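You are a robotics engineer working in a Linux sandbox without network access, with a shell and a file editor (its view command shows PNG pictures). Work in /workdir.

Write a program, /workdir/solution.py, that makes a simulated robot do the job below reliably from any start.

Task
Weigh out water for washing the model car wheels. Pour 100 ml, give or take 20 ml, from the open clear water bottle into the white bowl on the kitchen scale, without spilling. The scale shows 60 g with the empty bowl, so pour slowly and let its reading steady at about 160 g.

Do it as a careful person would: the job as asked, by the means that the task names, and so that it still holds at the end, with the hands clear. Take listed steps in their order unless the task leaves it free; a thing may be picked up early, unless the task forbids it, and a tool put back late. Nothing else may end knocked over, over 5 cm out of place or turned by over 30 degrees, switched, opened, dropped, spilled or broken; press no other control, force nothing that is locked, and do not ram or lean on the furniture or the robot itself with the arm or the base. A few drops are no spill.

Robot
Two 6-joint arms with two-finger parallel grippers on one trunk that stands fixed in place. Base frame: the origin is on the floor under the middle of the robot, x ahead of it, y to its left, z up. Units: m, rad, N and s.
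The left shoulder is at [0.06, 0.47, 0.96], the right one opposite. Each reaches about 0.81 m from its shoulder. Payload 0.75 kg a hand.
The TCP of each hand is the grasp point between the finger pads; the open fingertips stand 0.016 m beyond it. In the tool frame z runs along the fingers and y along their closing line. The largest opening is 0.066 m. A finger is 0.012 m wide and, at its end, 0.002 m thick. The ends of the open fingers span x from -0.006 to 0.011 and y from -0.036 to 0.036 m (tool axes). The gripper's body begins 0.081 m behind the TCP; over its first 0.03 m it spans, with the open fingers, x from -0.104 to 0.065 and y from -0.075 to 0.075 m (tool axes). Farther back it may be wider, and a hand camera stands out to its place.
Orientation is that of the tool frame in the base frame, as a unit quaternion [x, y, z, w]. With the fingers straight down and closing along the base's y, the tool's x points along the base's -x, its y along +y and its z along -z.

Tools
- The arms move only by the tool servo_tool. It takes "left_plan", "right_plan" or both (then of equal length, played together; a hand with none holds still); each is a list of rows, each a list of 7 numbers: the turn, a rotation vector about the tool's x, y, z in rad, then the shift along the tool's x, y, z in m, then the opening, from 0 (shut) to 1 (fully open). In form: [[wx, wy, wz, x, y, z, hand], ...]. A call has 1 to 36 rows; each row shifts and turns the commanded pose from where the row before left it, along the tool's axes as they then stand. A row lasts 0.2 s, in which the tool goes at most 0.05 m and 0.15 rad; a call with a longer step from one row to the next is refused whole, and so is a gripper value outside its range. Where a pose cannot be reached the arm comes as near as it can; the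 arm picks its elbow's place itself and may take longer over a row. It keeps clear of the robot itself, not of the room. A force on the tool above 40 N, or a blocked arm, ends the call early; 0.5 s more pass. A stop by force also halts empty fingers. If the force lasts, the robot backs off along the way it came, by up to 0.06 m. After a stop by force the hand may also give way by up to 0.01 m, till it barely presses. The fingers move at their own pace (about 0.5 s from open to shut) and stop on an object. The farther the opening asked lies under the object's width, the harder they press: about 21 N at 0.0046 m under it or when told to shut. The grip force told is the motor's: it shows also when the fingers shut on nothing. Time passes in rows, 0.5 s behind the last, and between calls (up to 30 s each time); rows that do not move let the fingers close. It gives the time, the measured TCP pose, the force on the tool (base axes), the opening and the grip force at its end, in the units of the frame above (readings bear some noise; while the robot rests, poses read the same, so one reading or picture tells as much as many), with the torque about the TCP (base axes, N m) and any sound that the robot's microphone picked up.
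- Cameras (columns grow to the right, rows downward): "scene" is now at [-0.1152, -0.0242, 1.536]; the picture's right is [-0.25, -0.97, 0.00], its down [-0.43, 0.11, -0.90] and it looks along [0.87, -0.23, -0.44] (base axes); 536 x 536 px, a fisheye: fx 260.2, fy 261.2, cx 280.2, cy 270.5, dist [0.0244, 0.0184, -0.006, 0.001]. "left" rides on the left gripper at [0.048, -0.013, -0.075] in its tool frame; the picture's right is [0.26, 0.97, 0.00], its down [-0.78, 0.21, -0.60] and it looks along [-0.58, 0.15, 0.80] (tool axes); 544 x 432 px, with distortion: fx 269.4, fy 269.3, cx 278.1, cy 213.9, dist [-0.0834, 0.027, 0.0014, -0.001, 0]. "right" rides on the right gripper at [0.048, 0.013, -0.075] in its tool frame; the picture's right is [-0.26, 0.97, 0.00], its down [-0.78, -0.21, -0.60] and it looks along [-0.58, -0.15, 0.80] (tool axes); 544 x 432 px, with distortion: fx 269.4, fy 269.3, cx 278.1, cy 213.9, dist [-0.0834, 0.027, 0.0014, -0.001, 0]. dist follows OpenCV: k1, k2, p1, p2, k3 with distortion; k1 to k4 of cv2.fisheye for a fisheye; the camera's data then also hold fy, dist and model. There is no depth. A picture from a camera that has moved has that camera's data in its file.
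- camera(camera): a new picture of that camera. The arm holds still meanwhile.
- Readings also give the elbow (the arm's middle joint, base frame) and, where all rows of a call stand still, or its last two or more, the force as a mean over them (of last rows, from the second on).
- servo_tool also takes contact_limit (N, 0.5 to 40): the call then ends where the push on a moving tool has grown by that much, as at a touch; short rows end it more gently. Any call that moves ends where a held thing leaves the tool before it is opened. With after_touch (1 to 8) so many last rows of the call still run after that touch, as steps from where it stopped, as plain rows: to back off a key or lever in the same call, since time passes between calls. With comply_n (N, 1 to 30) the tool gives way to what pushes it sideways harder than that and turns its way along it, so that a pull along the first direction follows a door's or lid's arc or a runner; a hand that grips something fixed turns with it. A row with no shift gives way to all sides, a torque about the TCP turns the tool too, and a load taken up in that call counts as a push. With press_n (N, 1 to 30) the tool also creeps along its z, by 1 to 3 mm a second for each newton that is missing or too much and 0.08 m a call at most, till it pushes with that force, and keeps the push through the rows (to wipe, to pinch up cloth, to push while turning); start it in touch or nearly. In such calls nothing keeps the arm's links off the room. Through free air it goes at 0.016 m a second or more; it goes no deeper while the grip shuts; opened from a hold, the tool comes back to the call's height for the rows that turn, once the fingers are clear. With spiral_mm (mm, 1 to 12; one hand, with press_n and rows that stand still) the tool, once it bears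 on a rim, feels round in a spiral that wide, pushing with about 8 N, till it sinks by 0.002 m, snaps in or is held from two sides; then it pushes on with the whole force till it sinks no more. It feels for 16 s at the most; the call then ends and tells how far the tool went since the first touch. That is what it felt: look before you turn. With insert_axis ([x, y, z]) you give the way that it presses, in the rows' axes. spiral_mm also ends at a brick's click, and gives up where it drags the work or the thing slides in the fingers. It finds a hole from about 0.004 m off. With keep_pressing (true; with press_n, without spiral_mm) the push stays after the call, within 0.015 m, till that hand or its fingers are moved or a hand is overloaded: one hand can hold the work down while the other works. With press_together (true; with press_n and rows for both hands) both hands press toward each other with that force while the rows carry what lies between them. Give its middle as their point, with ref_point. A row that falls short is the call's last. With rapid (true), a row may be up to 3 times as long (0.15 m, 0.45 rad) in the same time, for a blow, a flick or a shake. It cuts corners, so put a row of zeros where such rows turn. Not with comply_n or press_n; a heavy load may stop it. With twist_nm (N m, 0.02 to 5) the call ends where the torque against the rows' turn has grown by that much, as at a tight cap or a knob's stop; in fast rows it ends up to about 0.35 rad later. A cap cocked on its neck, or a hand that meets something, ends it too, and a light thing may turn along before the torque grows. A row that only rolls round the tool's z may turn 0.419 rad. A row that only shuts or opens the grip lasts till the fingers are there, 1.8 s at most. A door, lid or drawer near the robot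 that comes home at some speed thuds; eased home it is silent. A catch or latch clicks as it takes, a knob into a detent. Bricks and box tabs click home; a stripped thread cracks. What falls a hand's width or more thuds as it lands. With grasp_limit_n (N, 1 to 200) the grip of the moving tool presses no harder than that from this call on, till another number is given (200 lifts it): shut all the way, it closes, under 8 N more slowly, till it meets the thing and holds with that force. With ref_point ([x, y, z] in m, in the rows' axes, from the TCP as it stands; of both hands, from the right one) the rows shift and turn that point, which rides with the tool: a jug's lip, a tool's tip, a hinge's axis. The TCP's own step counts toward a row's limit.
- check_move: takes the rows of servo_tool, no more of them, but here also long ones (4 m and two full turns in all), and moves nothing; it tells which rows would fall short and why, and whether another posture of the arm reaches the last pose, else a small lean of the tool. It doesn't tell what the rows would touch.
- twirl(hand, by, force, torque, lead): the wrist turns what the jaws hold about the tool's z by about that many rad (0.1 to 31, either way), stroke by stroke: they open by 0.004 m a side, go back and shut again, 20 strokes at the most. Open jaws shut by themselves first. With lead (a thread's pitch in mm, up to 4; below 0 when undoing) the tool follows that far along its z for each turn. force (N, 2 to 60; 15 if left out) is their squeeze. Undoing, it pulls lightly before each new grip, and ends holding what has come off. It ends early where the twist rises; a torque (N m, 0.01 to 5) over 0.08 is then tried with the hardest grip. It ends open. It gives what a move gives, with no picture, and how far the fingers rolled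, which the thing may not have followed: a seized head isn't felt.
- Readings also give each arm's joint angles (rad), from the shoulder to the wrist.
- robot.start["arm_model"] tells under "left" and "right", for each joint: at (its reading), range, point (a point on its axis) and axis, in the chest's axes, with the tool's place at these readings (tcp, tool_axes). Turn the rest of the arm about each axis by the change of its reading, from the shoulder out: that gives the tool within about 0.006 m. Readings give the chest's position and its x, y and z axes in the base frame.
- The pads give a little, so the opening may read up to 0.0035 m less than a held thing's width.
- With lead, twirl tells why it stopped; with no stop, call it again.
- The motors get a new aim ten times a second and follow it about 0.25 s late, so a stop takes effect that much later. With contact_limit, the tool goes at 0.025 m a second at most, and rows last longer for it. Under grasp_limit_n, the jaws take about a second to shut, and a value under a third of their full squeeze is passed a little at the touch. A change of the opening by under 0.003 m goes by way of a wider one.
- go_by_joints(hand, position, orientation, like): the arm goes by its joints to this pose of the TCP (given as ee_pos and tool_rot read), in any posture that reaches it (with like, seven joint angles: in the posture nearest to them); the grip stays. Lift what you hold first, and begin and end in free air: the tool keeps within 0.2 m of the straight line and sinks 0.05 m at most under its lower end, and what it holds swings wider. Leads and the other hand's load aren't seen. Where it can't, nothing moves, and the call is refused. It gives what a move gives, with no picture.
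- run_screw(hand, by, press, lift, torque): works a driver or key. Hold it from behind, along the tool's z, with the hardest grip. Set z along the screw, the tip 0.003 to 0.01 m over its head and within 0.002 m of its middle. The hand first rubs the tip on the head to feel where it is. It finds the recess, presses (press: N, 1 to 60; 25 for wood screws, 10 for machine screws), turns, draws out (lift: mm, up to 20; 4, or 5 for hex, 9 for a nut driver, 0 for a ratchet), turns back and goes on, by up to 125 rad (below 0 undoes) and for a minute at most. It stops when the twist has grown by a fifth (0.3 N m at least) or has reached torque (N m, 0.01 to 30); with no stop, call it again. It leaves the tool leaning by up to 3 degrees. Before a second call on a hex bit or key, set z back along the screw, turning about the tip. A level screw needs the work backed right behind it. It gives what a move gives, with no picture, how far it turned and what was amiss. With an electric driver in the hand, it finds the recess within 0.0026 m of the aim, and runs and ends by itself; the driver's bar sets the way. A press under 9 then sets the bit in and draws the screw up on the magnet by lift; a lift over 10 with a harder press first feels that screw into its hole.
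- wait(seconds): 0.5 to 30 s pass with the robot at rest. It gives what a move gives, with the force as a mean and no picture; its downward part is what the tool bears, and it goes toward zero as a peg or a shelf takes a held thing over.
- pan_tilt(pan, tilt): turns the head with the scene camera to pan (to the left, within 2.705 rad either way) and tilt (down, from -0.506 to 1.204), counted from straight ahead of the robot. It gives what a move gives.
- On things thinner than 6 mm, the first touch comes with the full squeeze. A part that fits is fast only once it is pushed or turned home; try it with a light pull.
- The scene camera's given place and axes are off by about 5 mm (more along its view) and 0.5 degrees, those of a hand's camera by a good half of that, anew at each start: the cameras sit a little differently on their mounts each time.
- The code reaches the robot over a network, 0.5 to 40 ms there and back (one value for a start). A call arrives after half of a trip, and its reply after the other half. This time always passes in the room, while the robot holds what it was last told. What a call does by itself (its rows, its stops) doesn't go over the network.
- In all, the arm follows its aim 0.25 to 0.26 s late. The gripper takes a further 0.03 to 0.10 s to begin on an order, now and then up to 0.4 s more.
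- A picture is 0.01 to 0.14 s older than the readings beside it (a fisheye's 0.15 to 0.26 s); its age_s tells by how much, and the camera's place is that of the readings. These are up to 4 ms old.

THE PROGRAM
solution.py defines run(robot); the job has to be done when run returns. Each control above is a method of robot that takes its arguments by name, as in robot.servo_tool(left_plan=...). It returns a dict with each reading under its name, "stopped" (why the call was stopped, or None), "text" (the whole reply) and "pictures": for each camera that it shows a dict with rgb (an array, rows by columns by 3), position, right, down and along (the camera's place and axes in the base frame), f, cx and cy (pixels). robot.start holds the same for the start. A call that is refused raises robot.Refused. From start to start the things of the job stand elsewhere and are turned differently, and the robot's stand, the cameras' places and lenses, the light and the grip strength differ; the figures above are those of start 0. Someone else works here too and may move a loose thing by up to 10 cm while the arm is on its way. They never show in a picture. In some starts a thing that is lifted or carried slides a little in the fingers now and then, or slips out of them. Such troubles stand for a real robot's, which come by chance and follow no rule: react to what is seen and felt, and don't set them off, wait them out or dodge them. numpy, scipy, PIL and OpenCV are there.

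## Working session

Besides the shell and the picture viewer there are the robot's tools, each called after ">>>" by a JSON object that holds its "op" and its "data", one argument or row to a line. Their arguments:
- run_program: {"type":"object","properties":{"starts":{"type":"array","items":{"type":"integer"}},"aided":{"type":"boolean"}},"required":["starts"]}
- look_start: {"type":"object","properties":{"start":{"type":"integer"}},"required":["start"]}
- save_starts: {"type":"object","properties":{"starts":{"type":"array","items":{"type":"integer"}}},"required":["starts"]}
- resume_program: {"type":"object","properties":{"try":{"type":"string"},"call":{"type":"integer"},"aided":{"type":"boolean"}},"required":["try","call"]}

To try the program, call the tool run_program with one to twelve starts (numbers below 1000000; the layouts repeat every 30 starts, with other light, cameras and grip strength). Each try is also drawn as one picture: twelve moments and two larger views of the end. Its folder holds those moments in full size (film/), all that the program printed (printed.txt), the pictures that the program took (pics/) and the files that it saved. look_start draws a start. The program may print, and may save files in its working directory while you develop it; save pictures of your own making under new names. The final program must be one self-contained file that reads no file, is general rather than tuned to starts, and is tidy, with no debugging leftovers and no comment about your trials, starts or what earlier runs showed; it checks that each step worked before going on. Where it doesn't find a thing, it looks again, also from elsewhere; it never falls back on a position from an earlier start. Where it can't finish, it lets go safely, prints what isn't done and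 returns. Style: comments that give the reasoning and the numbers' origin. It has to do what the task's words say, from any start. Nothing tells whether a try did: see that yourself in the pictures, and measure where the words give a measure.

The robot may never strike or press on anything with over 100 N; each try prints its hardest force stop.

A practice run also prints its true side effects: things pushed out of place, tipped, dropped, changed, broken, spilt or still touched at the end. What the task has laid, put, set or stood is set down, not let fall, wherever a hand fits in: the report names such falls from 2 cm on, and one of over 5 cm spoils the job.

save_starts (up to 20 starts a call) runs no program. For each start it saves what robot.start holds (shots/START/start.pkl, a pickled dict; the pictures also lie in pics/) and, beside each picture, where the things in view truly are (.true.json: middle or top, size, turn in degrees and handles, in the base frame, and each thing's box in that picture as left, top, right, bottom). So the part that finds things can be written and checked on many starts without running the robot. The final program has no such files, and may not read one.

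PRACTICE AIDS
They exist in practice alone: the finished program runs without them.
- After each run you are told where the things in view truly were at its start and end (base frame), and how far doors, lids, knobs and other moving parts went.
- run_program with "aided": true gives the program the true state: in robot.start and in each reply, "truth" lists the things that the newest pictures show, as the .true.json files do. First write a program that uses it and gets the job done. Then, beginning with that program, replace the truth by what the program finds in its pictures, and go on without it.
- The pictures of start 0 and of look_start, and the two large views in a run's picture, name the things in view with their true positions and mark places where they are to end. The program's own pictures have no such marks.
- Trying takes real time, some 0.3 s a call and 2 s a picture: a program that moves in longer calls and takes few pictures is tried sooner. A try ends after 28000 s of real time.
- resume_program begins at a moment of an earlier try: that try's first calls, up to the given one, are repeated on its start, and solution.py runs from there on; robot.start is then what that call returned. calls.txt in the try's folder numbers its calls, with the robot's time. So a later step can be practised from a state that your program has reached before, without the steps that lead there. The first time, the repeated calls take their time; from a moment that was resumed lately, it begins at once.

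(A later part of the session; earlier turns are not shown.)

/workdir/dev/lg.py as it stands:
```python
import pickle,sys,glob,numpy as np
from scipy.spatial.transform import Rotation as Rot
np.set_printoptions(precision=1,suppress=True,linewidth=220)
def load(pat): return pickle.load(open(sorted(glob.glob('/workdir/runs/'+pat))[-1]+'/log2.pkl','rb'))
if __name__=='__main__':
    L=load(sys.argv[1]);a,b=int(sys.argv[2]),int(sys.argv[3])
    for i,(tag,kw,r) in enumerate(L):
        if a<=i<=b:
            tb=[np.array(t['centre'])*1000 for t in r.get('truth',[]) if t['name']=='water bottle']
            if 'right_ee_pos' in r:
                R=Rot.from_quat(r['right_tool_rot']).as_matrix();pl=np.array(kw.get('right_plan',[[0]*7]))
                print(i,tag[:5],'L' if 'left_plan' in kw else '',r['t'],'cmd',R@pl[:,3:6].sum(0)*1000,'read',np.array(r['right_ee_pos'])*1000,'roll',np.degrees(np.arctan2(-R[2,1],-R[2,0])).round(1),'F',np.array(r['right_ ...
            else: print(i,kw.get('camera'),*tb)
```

```bash
cd /workdir/dev; python3 lg.py '013*240' 26 27; python3 lg.py '013*240' 36 44; echo; python3 lg.py '013*240' 83 89; echo; python3 lg.py '013*240' 126 132; echo; python3 lg.py '013*240' 171 190; echo; python3 lg.py '013*246' 37 48; echo;  python3 lg.py '013*242' 36 46; python3 - <<'E'
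from lg import load
L=load('013*240');print(L[40][2]['text']);print(L[40][1])
E
```

```text
26 servo  28.0 cmd [0. 0. 0.] read [ 636.4 -102.9  899.7] roll 0.7 F [-13.1  -7.8   7.8] 0.0587 32.1 [ 638. -106.  907.] 
27 right [ 638. -106.  907.]
36 wait  35.5 cmd [0. 0. 0.] read [ 637.2 -102.9  899.9] roll 0.7 F [-7.4 -4.7  6.1] 0.0587 32.1 [ 639. -106.  907.] 
37 left [ 639. -106.  907.]
38 servo  36.6 cmd [ 0.4  0.2 17.4] read [ 637.9 -102.8  900.3] roll 0.5 F [ 13.4   8.5 -10. ] 0.0587 32.4 [ 640. -106.  907.] 
39 right [ 640. -106.  907.]
40 servo  39.0 cmd [-0.6  0.1 34.4] read [ 636.5 -103.9  923.7] roll 0.7 F [ 15.2  10.9 -12.3] 0.0585 33.0 [ 640. -105.  907.] 
41 right [ 640. -105.  907.]
42 right [ 640. -105.  907.]
43 servo  41.6 cmd [0. 0. 0.] read [ 636.3 -103.8  927.4] roll 0.6 F [ 12.6   8.6 -10.2] 0.0659 0.1 [ 639. -106.  906.] 
44 servo  43.6 cmd [-33.9 -21.2  12.1] read [ 604.1 -124.7  940.6] roll 0.6 F [15.3  8.9 -8. ] 0.0659 0.0 [ 639. -106.  906.] 

83 wait  82.3 cmd [0. 0. 0.] read [ 638.4 -102.5  900.1] roll 0.0 F [-6.8 -3.9  5. ] 0.0583 32.0 [ 640. -105.  907.] 
84 left [ 640. -105.  907.]
85 servo  83.5 cmd [ 0.3  0.2 17.4] read [ 638.5 -102.5  900.3] roll 0.0 F [13.9  9.4 -9.2] 0.0583 32.4 [ 640. -105.  907.] 
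86 right [ 640. -105.  907.]
87 servo  86.0 cmd [ 0.1  0.3 34.7] read [ 637.9 -102.8  925.2] roll 0.4 F [ 13.8   9.9 -11.3] 0.0583 32.8 [ 643. -103.  907.] 
88 right [ 643. -103.  907.]
89 right [ 643. -103.  907.]

126 wait  127.2 cmd [0. 0. 0.] read [641.8 -98.1 898.5] roll 0.2 F [-8.9 -4.2  3.8] 0.0585 32.9 [ 643. -101.  907.] 
127 left [ 643. -101.  907.]
128 servo  128.2 cmd [ 0.3  0.2 17.5] read [641.5 -98.4 898.6] roll 0.2 F [15.   7.8 -8.8] 0.0585 32.3 [ 642. -101.  906.] 
129 right [ 642. -101.  906.]
130 servo  130.8 cmd [ 0.4  0.6 35. ] read [640.8 -98.9 922.8] roll 0.4 F [10.6  7.4 -3.6] 0.0587 32.6 [ 643. -101.  907.] 
131 right [ 643. -101.  907.]
132 right [ 643. -101.  907.]

171 wait  173.1 cmd [0. 0. 0.] read [642.3 -97.9 898.8] roll 0.5 F [-6.6 -3.7  4.7] 0.0584 32.7 [ 643. -101.  906.] 
172 left [ 643. -101.  906.]
173 servo  174.1 cmd [ 0.3  0.2 17.5] read [642.6 -97.8 899. ] roll 0.5 F [13.8  9.1 -9.1] 0.0584 33.2 [ 644. -100.  907.] 
174 right [ 644. -100.  907.]
175 servo  176.0 cmd [ 0.3  0.3 34.9] read [640.8 -99.  918.1] roll 0.5 F [ 16.6  11.1 -14. ] 0.0584 33.1 [ 642. -102.  926.] 
176 right [ 642. -102.  926.]
177 servo  177.6 cmd [ 1.5  1.  15.8] read [ 642.  -100.6  928.6] roll 0.4 F [  6.8   3.7 -11.5] 0.0584 32.7 [ 643. -103.  936.] 
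178 right [ 643. -103.  936.]
179 servo  179.0 cmd [0.2 2.7 5.3] read [641.8 -99.3 932.2] roll 0.5 F [  0.2  -0.1 -10.9] 0.0584 32.8 [ 643. -102.  940.] 
180 right [ 643. -102.  940.]
181 servo  180.6 cmd [ 8.3 15.4  1.2] read [649.6 -82.7 963.9] roll 0.3 F [-16.4 -11.1   0.8] 0.0584 33.5 [650. -86. 971.] 
182 right [650. -86. 971.]
183 servo  182.6 cmd [  7.7  13.8 -31.3] read [658.5 -68.1 936.1] roll 0.7 F [-17.8 -13.2   3. ] 0.0584 33.3 [659. -72. 939.] 
184 right [659. -72. 939.]
185 servo  184.1 cmd [ 7.8 15.6  1.4] read [665.6 -53.1 937.4] roll 0.4 F [-19.1 -15.    3.3] 0.0584 32.4 [666. -57. 940.] 
186 right [667. -56. 940.]
187 servo  185.7 cmd [ 8.5 16.3  0.4] read [673.7 -36.5 937.5] roll 0.7 F [-20.5 -15.8   3. ] 0.0584 32.5 [674. -41. 935.] 
188 right [674. -41. 935.]
189 servo  187.0 cmd [ 0.3 -0.2  5.2] read [675.  -36.1 940.9] roll 0.2 F [-20.6 -16.4   2.9] 0.0584 32.9 [676. -40. 939.] 
190 right [676. -40. 939.]

37 left [ 584. -182.  907.]
38 left [ 584. -182.  907.]
39 left [ 584. -182.  907.]
40 wait  36.3 cmd [0. 0. 0.] read [ 583.5 -189.1  899.9] roll 0.1 F [-5.4 -3.1  5.3] 0.0586 32.6 [ 584. -182.  907.] 
41 left [ 584. -182.  907.]
42 servo  37.3 cmd [ 0.3  0.1 17.5] read [ 584.1 -188.9  900. ] roll -0.0 F [ 11.8   5.1 -11.4] 0.0586 32.9 [ 585. -182.  907.] 
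43 right [ 585. -182.  907.]
44 servo  39.7 cmd [-0.5  0.2 34.9] read [ 582.5 -188.7  927.5] roll 0.5 F [ 10.6   4.5 -13.7] 0.0586 32.3 [ 585. -181.  912.] 
45 right [ 585. -181.  912.]
46 right [ 585. -181.  912.]
47 servo  42.2 cmd [0. 0. 0.] read [ 582.5 -188.9  932.4] roll 0.4 F [ 8.5  3.4 -9.1] 0.0661 0.1 [ 584. -184.  907.] 
48 servo  44.1 cmd [-35.3 -18.9  11.8] read [ 548.7 -207.7  948.9] roll 0.5 F [13.   5.7 -8.8] 0.0661 0.0 [ 582. -187.  906.] 

36 wait  34.1 cmd [0. 0. 0.] read [ 644.7 -188.4  898.7] roll -1.4 F [-5.7 -3.   4.7] 0.0584 32.9 [ 640. -179.  907.] 
37 left [ 640. -179.  907.]
38 servo  35.1 cmd [ 0.3  0.1 17.4] read [ 645.2 -188.   898.7] roll -1.4 F [ 6.9  2.9 -8.6] 0.0584 32.2 [ 641. -178.  907.] 
39 right [ 641. -178.  907.]
40 servo  37.0 cmd [-0.  -0.2 35.1] read [ 643.9 -188.6  921.7] roll -1.3 F [ 16.4   7.1 -14.5] 0.0582 30.6 [ 639. -179.  930.] 
41 right [ 639. -179.  929.]
42 servo  38.5 cmd [ 2.   0.3 12.2] read [ 644.2 -188.5  928.9] roll -1.3 F [ 10.    4.3 -13.2] 0.0582 30.7 [ 639. -179.  937.] 
43 right [ 639. -179.  937.]
44 servo  39.8 cmd [1.7 0.1 4.9] read [ 644.4 -188.3  932.2] roll -1.5 F [  3.8   2.6 -12.4] 0.0582 30.6 [ 639. -179.  940.] 
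45 right [ 639. -179.  940.]
46 servo  41.3 cmd [-0.4 17.3  0.4] read [ 644.9 -174.5  945.1] roll -1.2 F [-8.6 -4.8 -6.7] 0.0582 30.6 [ 640. -165.  953.] 
t: 39.0
left_ee_pos: [0.4349, 0.121, 1.0041]
left_tool_rot: [0.256, 0.967, -0.011, -0.001]
left_contact_force: [-8.2, 8.3, -2.6]
left_wrist_torque: [0.27, 0.15, 0.03]
left_opening: 0.0656
left_grip_force: 0.0
left_joint angles: [0.742, 0.564, 0.0, 0.934, 0.021, 1.635, 0.223]
left_elbow: [0.2175, 0.329, 1.183]
right_ee_pos: [0.6365, -0.1039, 0.9237]
right_tool_rot: [-0.201, 0.684, 0.19, 0.675]
right_contact_force: [15.2, 10.9, -12.3]
right_wrist_torque: [0.36, -0.43, -0.05]
right_opening: 0.0585
right_grip_force: 33.0
right_joint angles: [0.569, 0.806, 0.0, 1.485, 0.014, -0.703, -0.021]
right_elbow: [0.2779, -0.3306, 1.1255]
right joints allow a turn about the tool's z of: [2.967, -2.967]
chest position: [-0.0001, 0.0002, 0.96]
chest axes: [[1.0, 0.0, 0.0], [0.0, 1.0, 0.0], [0.0, 0.0, 1.0]]
head pan, tilt: [0.0, 0.7]
{'right_plan': [[-0.000648792414508261, -0.005634197300722039, -0.0008897153296030194, -0.008598331652936862, 9.514754236335367e-06, -0.0003197823674592817, 0.0], [-0.000648792414508261, -0.005634197300722039, -0.0008897153296030194, -0.008600002023975926, 2.055677503885934e-06, -0.00027132907839362005, 0.0], [-0.000648792414508261, -0.005634197300722039, -0.0008897153296030194, -0.008601392737180684, -5.436198415897047e-06, -0.00022287201597363866, 0.0], [-0.000648792414508261, -0.005634197300722039, -0.0008897153296030194, -0.008602503746717931, -1.2960626616153188e-05, -0.00017441277718002344, 0.0]]}
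```

```bash
cd /workdir/dev; cat build.sh; wc -l part1.py part2.py dbg.py; cat part1.py
```

```text
cd /workdir/dev; cat part1.py part2.py > main.py
if [ "$1" = final ]; then cp main.py ../solution.py; else cat main.py dbg.py > ../solution.py; fi
python3 -c "import main"
  466 part1.py
  555 part2.py
   77 dbg.py
 1098 total
"""Pour 100 ml from the water bottle into the bowl on the kitchen scale.

The head camera finds the bowl and the bottle. The right hand takes the bottle
from the side, steered by its own camera, holds it beside the bowl and pours by
rolling the wrist. The left hand's camera checks that the mouth is over the bowl
and reads the scale. Then the bottle goes back to where it stood.

Lengths are in m and angles in rad, in the robot's base frame unless told.
"""
import cv2
import numpy as np
from scipy.spatial.transform import Rotation

# Sizes of the things, measured in hand-camera pictures.
TABLE_Z = 0.800
BODY_R, BOTTLE_H, MOUTH_R = 0.032, 0.213, 0.012
LABEL_LOW, LABEL_HIGH = 0.0618, 0.1115  # its green edges, over the bottle's foot
RING_R, RING_H = 0.0145, 0.198  # the yellow ring under the mouth
RING_RIDGE_R = 0.0138  # the middle of its band, as it shows from the mouth's side
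RIM_R, RIM_Z = 0.069, 0.879  # the bowl as it stands on the scale
DISPLAY_Z, DISPLAY_SIZE = 0.818, np.array([0.062, 0.024])

# The hand reaches 0.065 below its TCP, so a grip 0.1 over the foot clears the
# scale (0.021 high) and still lies on the straight part of the bottle.
GRIP_H = 0.100
HELD_OPENING = 0.056  # the body reads 0.059 in the pads; less is shoulder or air

# Stages of the approach: the gap from the TCP to the bottle's axis, and how far the hand
# may be off sideways and in height before it goes on. The open fingers have only 1 mm
# to spare on each side; at a gap of 0.038 their tips are still 10 mm clear, at 0.025 only 2.
APPROACH = [(0.11, 0.012, 0.02), (0.06, 0.004, 0.01), (0.038, 0.0015, 0.008),
            (0.025, 0.0006, 0.012), (0.012, 0.0008, 0.012), (0.0, 0.003, 0.012)]
SAG = 0.008  # the bottle's weight bends the arm by so much, which the readings do not show
LIFT = SAG + 0.027  # the foot is carried just higher than the scale, so that a slip is harmless

EMPTY_GRAMS, GOAL_GRAMS, TOLERANCE_GRAMS = 60, 160, 20
MOUTH_SHORT = 0.022  # the mouth stays short of the bowl's middle, as the stream arcs forward
DRY_TILT = np.radians(68)  # the bottle is under half full and runs only from about 85 degrees
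MAX_TILT = np.radians(104)  # the bottle is empty, and its neck nears the rim

UP = np.array([0.0, 0.0, 1.0])
RIGHT_SHOULDER = np.array([0.06, -0.47, 0.96])
CAMERA_IN_RIGHT_TOOL = np.array([0.048, 0.013, -0.075])
WORKPLACE = np.array([0.6, -0.05])  # middle of what both arms can reach

# The display's digits and its "g", averaged from pictures. Darker marks are more ink.
GLYPH_ART = """
|..:o##o:. |  .:oo:.  | .:oooo:. | .oo##o:..|    .:oo:.|.:o#oo#o:.|  :o##oo. |:o######o:| .:o###o:.| .:o##o:. |           |
|.:#####o:.| .o###o.  |.:o#####:.|.o######o:|   .:###:.|:o###ooo:.| :o#####:.|:o#######:|.:###o##o:|.o######:.|           |
|:o#o::o#o.|.:oo##o.  |:ooo.:o#o:|:o#o::o#o:|  .:o###:.|:o#o..    |.o#o..:o:.|.....:o#o:|.o#o..o#o:|:o#o.:o#o.|   ....... |
|:##:..:#o.|.:::o#:.  |.::. .:#o:|:::  .o#o.|  .o###o:.|:oo:.     |.oo:      |     :o#:.|:o#:  :#o:|:oo.  :oo:| .o##oooo: |
|:##:  :oo:|   .oo:   |     .o#o.|    .:o#:.| .:ooooo: |:o#ooo::. |:oo::::.  |    .o#o. |.ooo::o#o.|:#o.  :#o:|.o##ooo##o.|
|:#o:  :#o:|   .o#:   |    .o##: |   :o##o. | :o:.:#o: |:o######:.|:######o:.|    :#o:  | :o####o. |:oo:.:o#o:|.o#o..:o#o.|
|:#o.  :#o:|   .o#:   |   .o#o:. |  .:o##o. |.:o..:#o: |::o::oo#o:|:##o:o##o.|   .o#:.  | :o#o##o: |:o##oo###:|:##:  .oo:.|
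|o#o.  :#o.|   .oo:   |  .o#o:   |   .::o#o.|:oo..:#o:.| ..  .:#o:|:#o.  :#o:|  .:#o.   |:oo:..o#o.|.:ooooo#o:|:##:  .oo: |
|:#o.  :oo.|   :o#:   | :o#o.    | ..  .o#o.|o##oo###o:|      :oo:|:oo.  :#o:|  .o#:.   |o#o.  :oo:|  ....o#o.|:##:  .oo: |
|:oo:..o#:.|   :o#:   |.o#o:     |:oo. .o#o.|ooooo###o.|:::. .:#o:|:oo: .:#o.|  :##:    |o#o.  :#o.|..:...oo: |:##o..:o#: |
|.o#ooo#o. | .:o##o:..|:##o::::. |o##o::##o.|... .:oo. |:o#o:oo#:.|.ooo::oo: | .:#o.    |:##o::o#:.|:ooo:o#o. |.o##ooo##: |
| :o###o:  |.oo####o:.|o####o#o:.|.:o##ooo. |     :o:. |.:o##oo:. | :o###o:  | .:oo.    |.:o###o:. |.:o##oo.  | :o##oo#o: |
|  .:::.   |.:::::::. |.:::::::. |  .:::.   |     ...  |  .:::.   |  .:::.   |  ...     | ..:::.   | ..::..   |  ....:oo: |
|          |          |          |          |          |          |          |          |          |          | .::..:oo. |
|          |          |          |          |          |          |          |          |          |          |.:o#oooo:  |
|          |          |          |          |          |          |          |          |          |          | .:ooo:.   |
|          |          |          |          |          |          |          |          |          |          |           |
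"""
GLYPH_CELL = {2: 0.00125, 3: 0.00116}  # three digits are shown a little smaller


class Trouble(Exception):
    """A step has not worked and the job cannot go on."""


class Slipped(Exception):
    """The bottle has slid so far in the fingers that it has to be taken anew."""


# ------------------------------------------------------------------ geometry

def unit(v):
    return v / np.linalg.norm(v, axis=-1, keepdims=True)


def turn(rotvec):
    return Rotation.from_rotvec(rotvec).as_matrix()


def turn_onto(a, b):
    """The smallest rotation that takes direction a to direction b."""
    return Rotation.align_vectors([b], [a])[0].as_matrix()


def angle_between(a, b):
    return np.arctan2(np.linalg.norm(np.cross(a, b)), a @ b)


def facing(heading, pitch=0.0):
    """Tool axes with the fingers along a heading, dipped by pitch, the camera below."""
    level = np.array([[0.0, 0.0, 1.0], [0.0, 1.0, 0.0], [-1.0, 0.0, 0.0]])
    return turn([0, 0, heading]) @ turn([0, pitch, 0]) @ level


def heading_from_shoulder(point):
    return np.arctan2(point[1] - RIGHT_SHOULDER[1], point[0] - RIGHT_SHOULDER[0])


# Poses. At rest, neither hand hides the workplace from the head camera. The postures
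# (joint angles) have the elbows up and leave the right wrist free to roll 110 degrees.
HEAD_TILT = 0.7
LEFT_REST = np.array([0.34, 0.24, 1.08]), facing(np.radians(-40), np.radians(80))
RIGHT_REST = np.array([0.44, -0.33, 1.02]), facing(np.radians(20))
LEFT_POSTURE, RIGHT_POSTURE = [0.7, 0.2, 0, 1.3, 0, 1.5, 0], [0.35, 0.2, 0, 2.3, 0, -0.8, 0]
# Places to look from, tried in turn: the camera, the head's pan and the left hand's place.
LOOKOUTS = [("scene", 0.0, LEFT_REST[0]), ("scene", -0.35, LEFT_REST[0] + [-0.04, 0.05, 0]),
            ("left", 0.0, LEFT_REST[0] + [0.05, -0.08, 0]), ("scene", 0.35, LEFT_REST[0]),
            ("left", 0.0, LEFT_REST[0] + [0.02, -0.18, 0])]
# From here, told from the bowl, the left camera has the scale and the tipped bottle's
# mouth between its fingers.
WATCH_PLACE, WATCH_AXES = np.array([-0.19, 0.04, 0.125]), facing(np.radians(-28), np.radians(90))


# ------------------------------------------------------------- model fitting

class View:
    """A picture with its camera model and the colour maps that the fits use."""

    def __init__(self, picture):
        self.picture = picture
        self.eye = np.array(picture["position"], float)
        axes = np.column_stack([picture["right"], picture["down"], picture["along"]])
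        self.axes = Rotation.from_matrix(axes).as_matrix()
        # In logarithms, brightness and colour cast are mere offsets; adding 12 calms
        # the dark grain. The cast shows on white things, whose weakest colour is high.
        log = np.log(picture["rgb"].astype(np.float32) + 12)
        self.exposure = np.median(log)
        weakest = log.min(2)
        white = log[weakest >= np.percentile(weakest, 80)]
        log -= np.median(white - white.mean(1, keepdims=True), axis=0)
        red, green, blue = np.moveaxis(log, 2, 0)
        self.maps = {
            "colour": log,
            "light": np.exp(green),
            "green": np.clip(green - np.maximum(red, blue), 0, 0.4),
            "pale green": np.clip(green - (red + blue) / 2, -0.02, 0.12),
            "yellow": np.clip(np.minimum(red, green) - blue, 0, 0.8),
        }
        self.blurred = {}

    def project(self, points):
        p, k = self.picture, self.picture["dist"]
        x, y, z = np.moveaxis((points - self.eye) @ self.axes, -1, 0)
        if p["model"] == "fisheye":
            r = np.hypot(x, y) + 1e-9
            t = np.arctan2(r, z)
            s = t * np.polyval([k[3], k[2], k[1], k[0], 1], t * t) / r
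            u, v = x * s, y * s
        else:
            x, y = x / np.maximum(z, 1e-3), y / np.maximum(z, 1e-3)
            r2 = x * x + y * y
            s = np.polyval([k[4], k[1], k[0], 1], r2)
            u = x * s + 2 * k[2] * x * y + k[3] * (r2 + 2 * x * x)
            v = y * s + 2 * k[3] * x * y + k[2] * (r2 + 2 * y * y)
        return np.stack([p["f"] * u + p["cx"], p["fy"] * v + p["cy"]], -1)

    def read(self, name, pixels, blur):
        """A map's values at pixels (tries x points x 2); NaN outside the picture."""
        if (name, blur) not in self.blurred:
            self.blurred[name, blur] = cv2.GaussianBlur(self.maps[name], (0, 0), blur)
        where = np.clip(pixels, -10, 1e4).astype(np.float32)
        return cv2.remap(self.blurred[name, blur], where, None, cv2.INTER_LINEAR,
                         borderMode=cv2.BORDER_CONSTANT, borderValue=(np.nan,) * 4)

    def at(self, name, points, blur):
        return self.read(name, self.project(points), blur)

    def step(self, name, points, along, reach):
        """Right side minus left side, `reach` px off an edge that runs `along`."""
        on = self.project(points)
        run = unit(self.project(points + 1e-3 * along) - on + 1e-9)
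        right = reach * run[..., ::-1] * [-1, 1]
        return np.nan_to_num(self.read(name, on + right, reach / 2)
                             - self.read(name, on - right, reach / 2))

    def edge(self, points, along, reach):
        return np.linalg.norm(self.step("colour", points, along, reach), axis=-1)


def soft(contrast, half):
    """Mean of contrasts that level off, so one glint cannot outvote a whole outline."""
    contrast = np.nan_to_num(contrast)
    return (contrast / (np.abs(contrast) + half)).mean(-1)


def grid(*ranges):
    return np.stack(np.meshgrid(*ranges, indexing="ij"), -1).reshape(-1, len(ranges))


def span(half, step):
    return np.arange(-half, half + step / 2, step)


def peaks(score, tries, apart, count):
    """The best-scoring tries whose places (first two or three numbers) lie apart."""
    scores = np.concatenate([score(tries[i:i + 2000]) for i in range(0, len(tries), 2000)])
    chosen = []
    while len(chosen) < count and np.isfinite(scores.max()):
        chosen.append(tries[np.argmax(scores)])
        scores[np.linalg.norm(tries[:, :3] - chosen[-1][:3], axis=1) < apart] = -np.inf
    return chosen


def climb(score, centre, spread, rounds=8, count=200):
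    """Cross-entropy search for a nearby maximum. Gives the parameters and their score."""
    rng = np.random.default_rng(0)
    best, cov = np.array(centre, float), np.diag(np.square(spread))
    for _ in range(rounds):
        tries = rng.multivariate_normal(centre, cov, count)
        tries[0] = best
        scores = score(tries)
        elite = tries[np.argsort(-scores)[:count // 10]]
        best, centre, cov = elite[0], elite.mean(0), 0.8 * np.cov(elite.T) + 0.2 * cov
    return best, scores.max()


def ranked(fits):
    return sorted(fits, key=lambda fit: -fit[1])


def at_height(places, z):
    return np.concatenate([places[..., :2], np.full(places.shape[:-1] + (1,), z)], -1)


# ---------------------------------------------------------------- perception

def camera_place_in_tool(view):
    """The right camera's true place, from the open fingertips in a tool-frame view, or None.

    The mount is some mm off, more than the room between the bottle and the fingers.
    The outline is each tip's end and the two edges that run back from it.
    """
    points, along = [], []
    for side in (1, -1):
        a, b = np.array([-0.0019, 0.034 * side, 0.016]), np.array([0.0089, 0.034 * side, 0.016])
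        for start, run in ((a, b - a), (a, np.array([-0.0076, 0.0019 * side, -0.025])),
                           (b, np.array([0.0014, 0.017 * side, -0.02]))):
            points += [start + t * run for t in np.linspace(0.1, 0.9, 8)]
            along += [unit(run)] * 8

    def score(reach):
        return lambda shift: soft(view.edge(points - shift[:, None], np.array(along), reach), 0.6)

    steps = span(0.011, 0.001)
    fits = [climb(score(1.2), shift, [0.0007] * 3)
            for shift in peaks(score(3.0), grid(steps, steps, steps), 0.003, 3)]
    shift, quality = ranked(fits)[0]
    return view.eye + shift if quality > 0.45 else None


def bottle_cues(view, middle, axis, reach):
    """How well the label's top, its bottom, its flanks and the yellow ring show.

    `middle` is the point of the axis at grip height; both hold one row per try.
    """
    middle, axis = middle[:, None], axis[:, None]
    to_eye = view.eye - middle
    to_eye = to_eye - axis * (to_eye * axis).sum(-1, keepdims=True)
    front = unit(to_eye)
    side = np.cross(axis, front)
    graze = np.arccos(np.minimum(BODY_R / np.linalg.norm(to_eye, axis=-1, keepdims=True), 0.9))

    def radial(angle):
        return np.cos(angle) * front + np.sin(angle) * side

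    def on(height, radius, angle):
        return middle + (height - GRIP_H) * axis + radius * radial(angle)

    arc = graze * np.linspace(-0.8, 0.8, 17)[:, None]
    top = view.step("green", on(LABEL_HIGH, BODY_R, arc), radial(arc + np.pi / 2), reach)
    low = view.step("green", on(LABEL_LOW, BODY_R, arc), radial(arc - np.pi / 2), reach)
    heights = np.tile(np.linspace(LABEL_LOW + 0.002, LABEL_HIGH - 0.001, 14), 2)[:, None]
    flanks = view.edge(on(heights, BODY_R, graze * np.repeat([-1, 1], 14)[:, None]), axis, reach)
    arc = np.linspace(-1.7, 1.7, 13)[:, None]
    ring = (view.at("yellow", on(RING_H, RING_R, arc), reach / 2)
            - view.at("yellow", on(RING_H + 0.004, RING_R + 0.008, arc), reach / 2))
    return np.stack([soft(top, 0.03), soft(low, 0.06), soft(flanks, 0.3), soft(ring, 0.3)], -1)


def spot_bottle(view):
    """Where an upright bottle may stand, as seen from afar; the likeliest place first."""
    def score(places):
        cues = bottle_cues(view, at_height(places, TABLE_Z + GRIP_H), np.tile(UP, (len(places), 1)), 1.0)
        # A product, since plain edges are everywhere but green under yellow is not.
        return np.prod(np.clip(cues[:, 1:] + [0.03, 0, 0.03], 0, 1), axis=1)

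    steps = span(0.32, 0.004)
    fits = [climb(score, place, [0.003] * 2, 5, 100)
            for place in peaks(score, grid(steps, steps) + WORKPLACE, 0.03, 4)]
    # The bottle scores over 0.016 even with its blank side to the camera, clutter under 0.012.
    return [at_height(place, TABLE_Z + GRIP_H) for place, quality in ranked(fits) if quality > 0.012]


def fit_bottle(view, middle, axis, slack):
    """The bottle's (middle, axis) in a close view, within `slack` of a guess, or None."""
    frame = turn_onto(UP, axis)

    def axes(x):
        return unit(np.column_stack([x[:, 3:], np.ones(len(x))]) @ frame.T)

    def score(reach):
        return lambda x: bottle_cues(view, x[:, :3], axes(x), reach).sum(1)

    # The label's top line is so thin that a blur of over 4 px would wipe it out.
    steps = span(slack, min(0.005, slack / 6))
    tries = grid(steps, steps, steps, [0], [0]) + [*middle, 0, 0]
    spread = np.array([0.004] * 3 + [0.05] * 2)
    fits = []
    for x in [[*middle, 0, 0]] + peaks(score(4.0), tries, 0.008, 6):
        x = climb(score(3.0), x, spread, 7)[0]
        fits.append(climb(score(1.5), x, 0.3 * spread, 5))
    # Print on the label can pass for the edge of a smaller one, so try nearer and farther.
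    x = ranked(fits)[0][0]
    for far in (0.88, 0.94, 1.06, 1.12):
        fits.append(climb(score(1.5), [*(view.eye + far * (x[:3] - view.eye)), *x[3:]], 0.7 * spread, 10))
    x = climb(score(1.5), ranked(fits)[0][0], 0.15 * spread, 10)[0][None]
    middle, axis = x[0, :3], axes(x)[0]
    cues = bottle_cues(view, x[:, :3], axes(x), 1.5)[0]
    if (view.eye - middle) @ axis > LABEL_LOW - GRIP_H:
        cues = np.delete(cues, 1)  # the camera looks up, so it may miss an edge below itself
    # A true fit gives 0.2 to 0.7 on each cue; a false one leaves one of them near 0.
    return (middle, axis) if cues.min() > 0.12 and cues.mean() > 0.33 else None


def bowl_score(view, x, reach):
    """An edge all round the rim, and white inside it. x: rows of centre (3) and slope (2)."""
    angle = np.linspace(0, 2 * np.pi, 48, endpoint=False)
    normal = unit(np.column_stack([x[:, 3:], np.ones(len(x))]))[:, None]
    along = unit(np.cross(normal, np.column_stack([np.cos(angle), np.sin(angle), 0 * angle])))
    radius = RIM_R * np.cross(along, normal)
    rim = view.edge(x[:, None, :3] + radius, along, reach)
    inner = x[:, None, :3] + radius * np.tile([0.88, 0.5, 0.88, 0.2], 12)[:, None]
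    colour = np.nan_to_num(view.at("colour", inner, reach / 2))
    warmth = colour[..., 0] - colour[..., 2]  # bowl -0.2 to 0, wood over 0.3, blue paint under -0.5
    white = (np.clip((colour.mean(-1) - view.exposure + 0.6) / 0.5, 0, 1)
             * np.clip((0.15 - warmth) / 0.15, 0, 1) * np.clip((0.4 + warmth) / 0.15, 0, 1))
    return soft(rim, 0.3) * white.mean(1) ** 2


def spot_bowl(view):
    """The middle of the bowl's rim as seen from afar, or None."""
    def score(places):
        return bowl_score(view, np.pad(at_height(places, RIM_Z), ((0, 0), (0, 2))), 1.0)

    steps = span(0.3, 0.005)
    fits = [climb(score, place, [0.003] * 2, 5, 100)
            for place in peaks(score, grid(steps, steps) + WORKPLACE, 0.02, 4)]
    place, quality = ranked(fits)[0]
    # The bowl scores about 0.55, the scale's round corner 0.33.
    return at_height(place, RIM_Z) if quality > 0.42 else None


def fit_bowl(view, guess):
    """The rim's (centre, normal) in a close view, from its size and shape, or None."""
    def score(reach):
        return lambda x: bowl_score(view, x, reach)

    steps = span(0.12, 0.008)
    tries = grid(steps, steps, span(0.032, 0.008), [0], [0]) + [*guess, 0, 0]
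    spread = np.array([0.006] * 3 + [0.05] * 2)
    fits = []
    for x in peaks(score(5.0), tries, 0.015, 6):
        x = climb(score(3.0), x, spread)[0]
        fits.append(climb(score(1.5), x, 0.3 * spread))
    x, quality = ranked(fits)[0]
    return (x[:3], unit(np.array([*x[3:], 1]))) if quality > 0.48 else None


def fit_ring(view, guess, axis, slack):
    """The middle of the yellow ring, seen from the side of the mouth, or None."""
    angle = np.linspace(0, 2 * np.pi, 32, endpoint=False)
    radial = np.column_stack([np.cos(angle), np.sin(angle), 0 * angle]) @ turn_onto(UP, axis).T

    def score(blur):
        def of(centres):
            inner, ring, outer = (view.at("yellow", centres[:, None] + (RING_RIDGE_R + d) * radial, blur)
                                  for d in (-0.005, 0, 0.005))
            return soft(ring - (inner + outer) / 2, 0.15)
        return of

    steps = span(slack, 0.003)
    fits = [climb(score(0.7), centre, [0.003] * 3)
            for centre in peaks(score(1.5), grid(steps, steps, steps) + guess, 0.015, 3)]
    centre, quality = ranked(fits)[0]
    return centre if quality > 0.25 else None


def load_glyphs():
    rows = [line.split("|")[1:-1] for line in GLYPH_ART.strip().splitlines()]
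    return {name: np.array([[" .:o#".index(mark) for mark in row[i]] for row in rows], np.float32)
            for i, name in enumerate("0123456789g")}


GLYPHS = load_glyphs()


def display_points(x, uv):
    """Points on the display. x: rows of place (2), heading, stretch (2) and shear.

    Stretch and shear take up the error in the hand camera's pose.
    """
    cos, sin = np.cos(x[:, 2, None]), np.sin(x[:, 2, None])
    v = uv[:, 1] * (1 + x[:, 4, None])
    u = uv[:, 0] * (1 + x[:, 3, None]) + v * x[:, 5, None]
    return at_height(np.stack([x[:, 0, None] + cos * u - sin * v,
                               x[:, 1, None] + sin * u + cos * v], -1), DISPLAY_Z)


def read_display(view, x):
    """The number shown, and the worst match (correlation) among its signs."""
    fine, play = 2, 4  # samples per glyph cell; samples by which a sign may be off
    readings = []
    for digits, cell in GLYPH_CELL.items():
        # The text is centred: digits 10 cells wide, a space of 5, a "g" of 11.
        rows, columns = 17 * fine + 2 * play, (10 * digits + 16) * fine + 2 * play
        vu = grid((rows - 1) / 2 - np.arange(rows), np.arange(columns) - (columns - 1) / 2)
        light = view.at("light", display_points(x[None], vu[:, ::-1] * cell / fine), 0.3)
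        ink = -np.nan_to_num(light).reshape(rows, columns)
        text, worst = "", 1.0
        for left, names in [(10 * i, "0123456789") for i in range(digits)] + [(10 * digits + 5, "g")]:
            matches = []
            for name in names:
                glyph = cv2.resize(GLYPHS[name], None, fx=fine, fy=fine)
                window = ink[:, left * fine:left * fine + glyph.shape[1] + 2 * play]
                matches.append((cv2.matchTemplate(window, glyph, cv2.TM_CCOEFF_NORMED).max(), name))
            match, name = max(matches)
            text, worst = text + name, min(worst, match)
        readings.append((worst, int(text[:-1])))
    match, grams = max(readings)
    return grams, match


def find_display(view, bowl):
    """A pale green rectangle near the bowl in which a weight can be read, or None."""
    t = np.linspace(-0.85, 0.85, 8)
    border = np.array([p for k in (-1, 1) for s in t for p in ((s, k), (k, s))])
    outward = np.trunc(border)

    def score(margin):
        def of(x):
            inner, outer = (view.at("pale green", display_points(x, border * DISPLAY_SIZE / 2 + d * outward), 0.8)
                            for d in (-margin, margin))
            return soft(inner - outer, 0.08)
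        return of

    # The text's top points towards the bowl, give or take 20 degrees.
    steps = span(0.16, 0.005)
    tries = grid(steps, steps, span(0.35, 0.175), [0], [0], [0])
    tries = tries[np.hypot(tries[:, 0], tries[:, 1]) > 0.05]
    tries[:, 2] += np.arctan2(tries[:, 1], tries[:, 0]) + np.pi / 2
    tries[:, :2] += bowl[:2]
    spread = np.array([0.003, 0.003, 0.08, 0.06, 0.06, 0.05])
    fits = []
    for x in peaks(score(0.004), tries, 0.03, 10):
        x = climb(score(0.003), x, spread, 6)[0]
        x = climb(score(0.0015), x, 0.4 * spread, 6)[0]
        fits.append((x, read_display(view, x)[1]))
    x, match = ranked(fits)[0]
    return x if match > 0.7 else None
```

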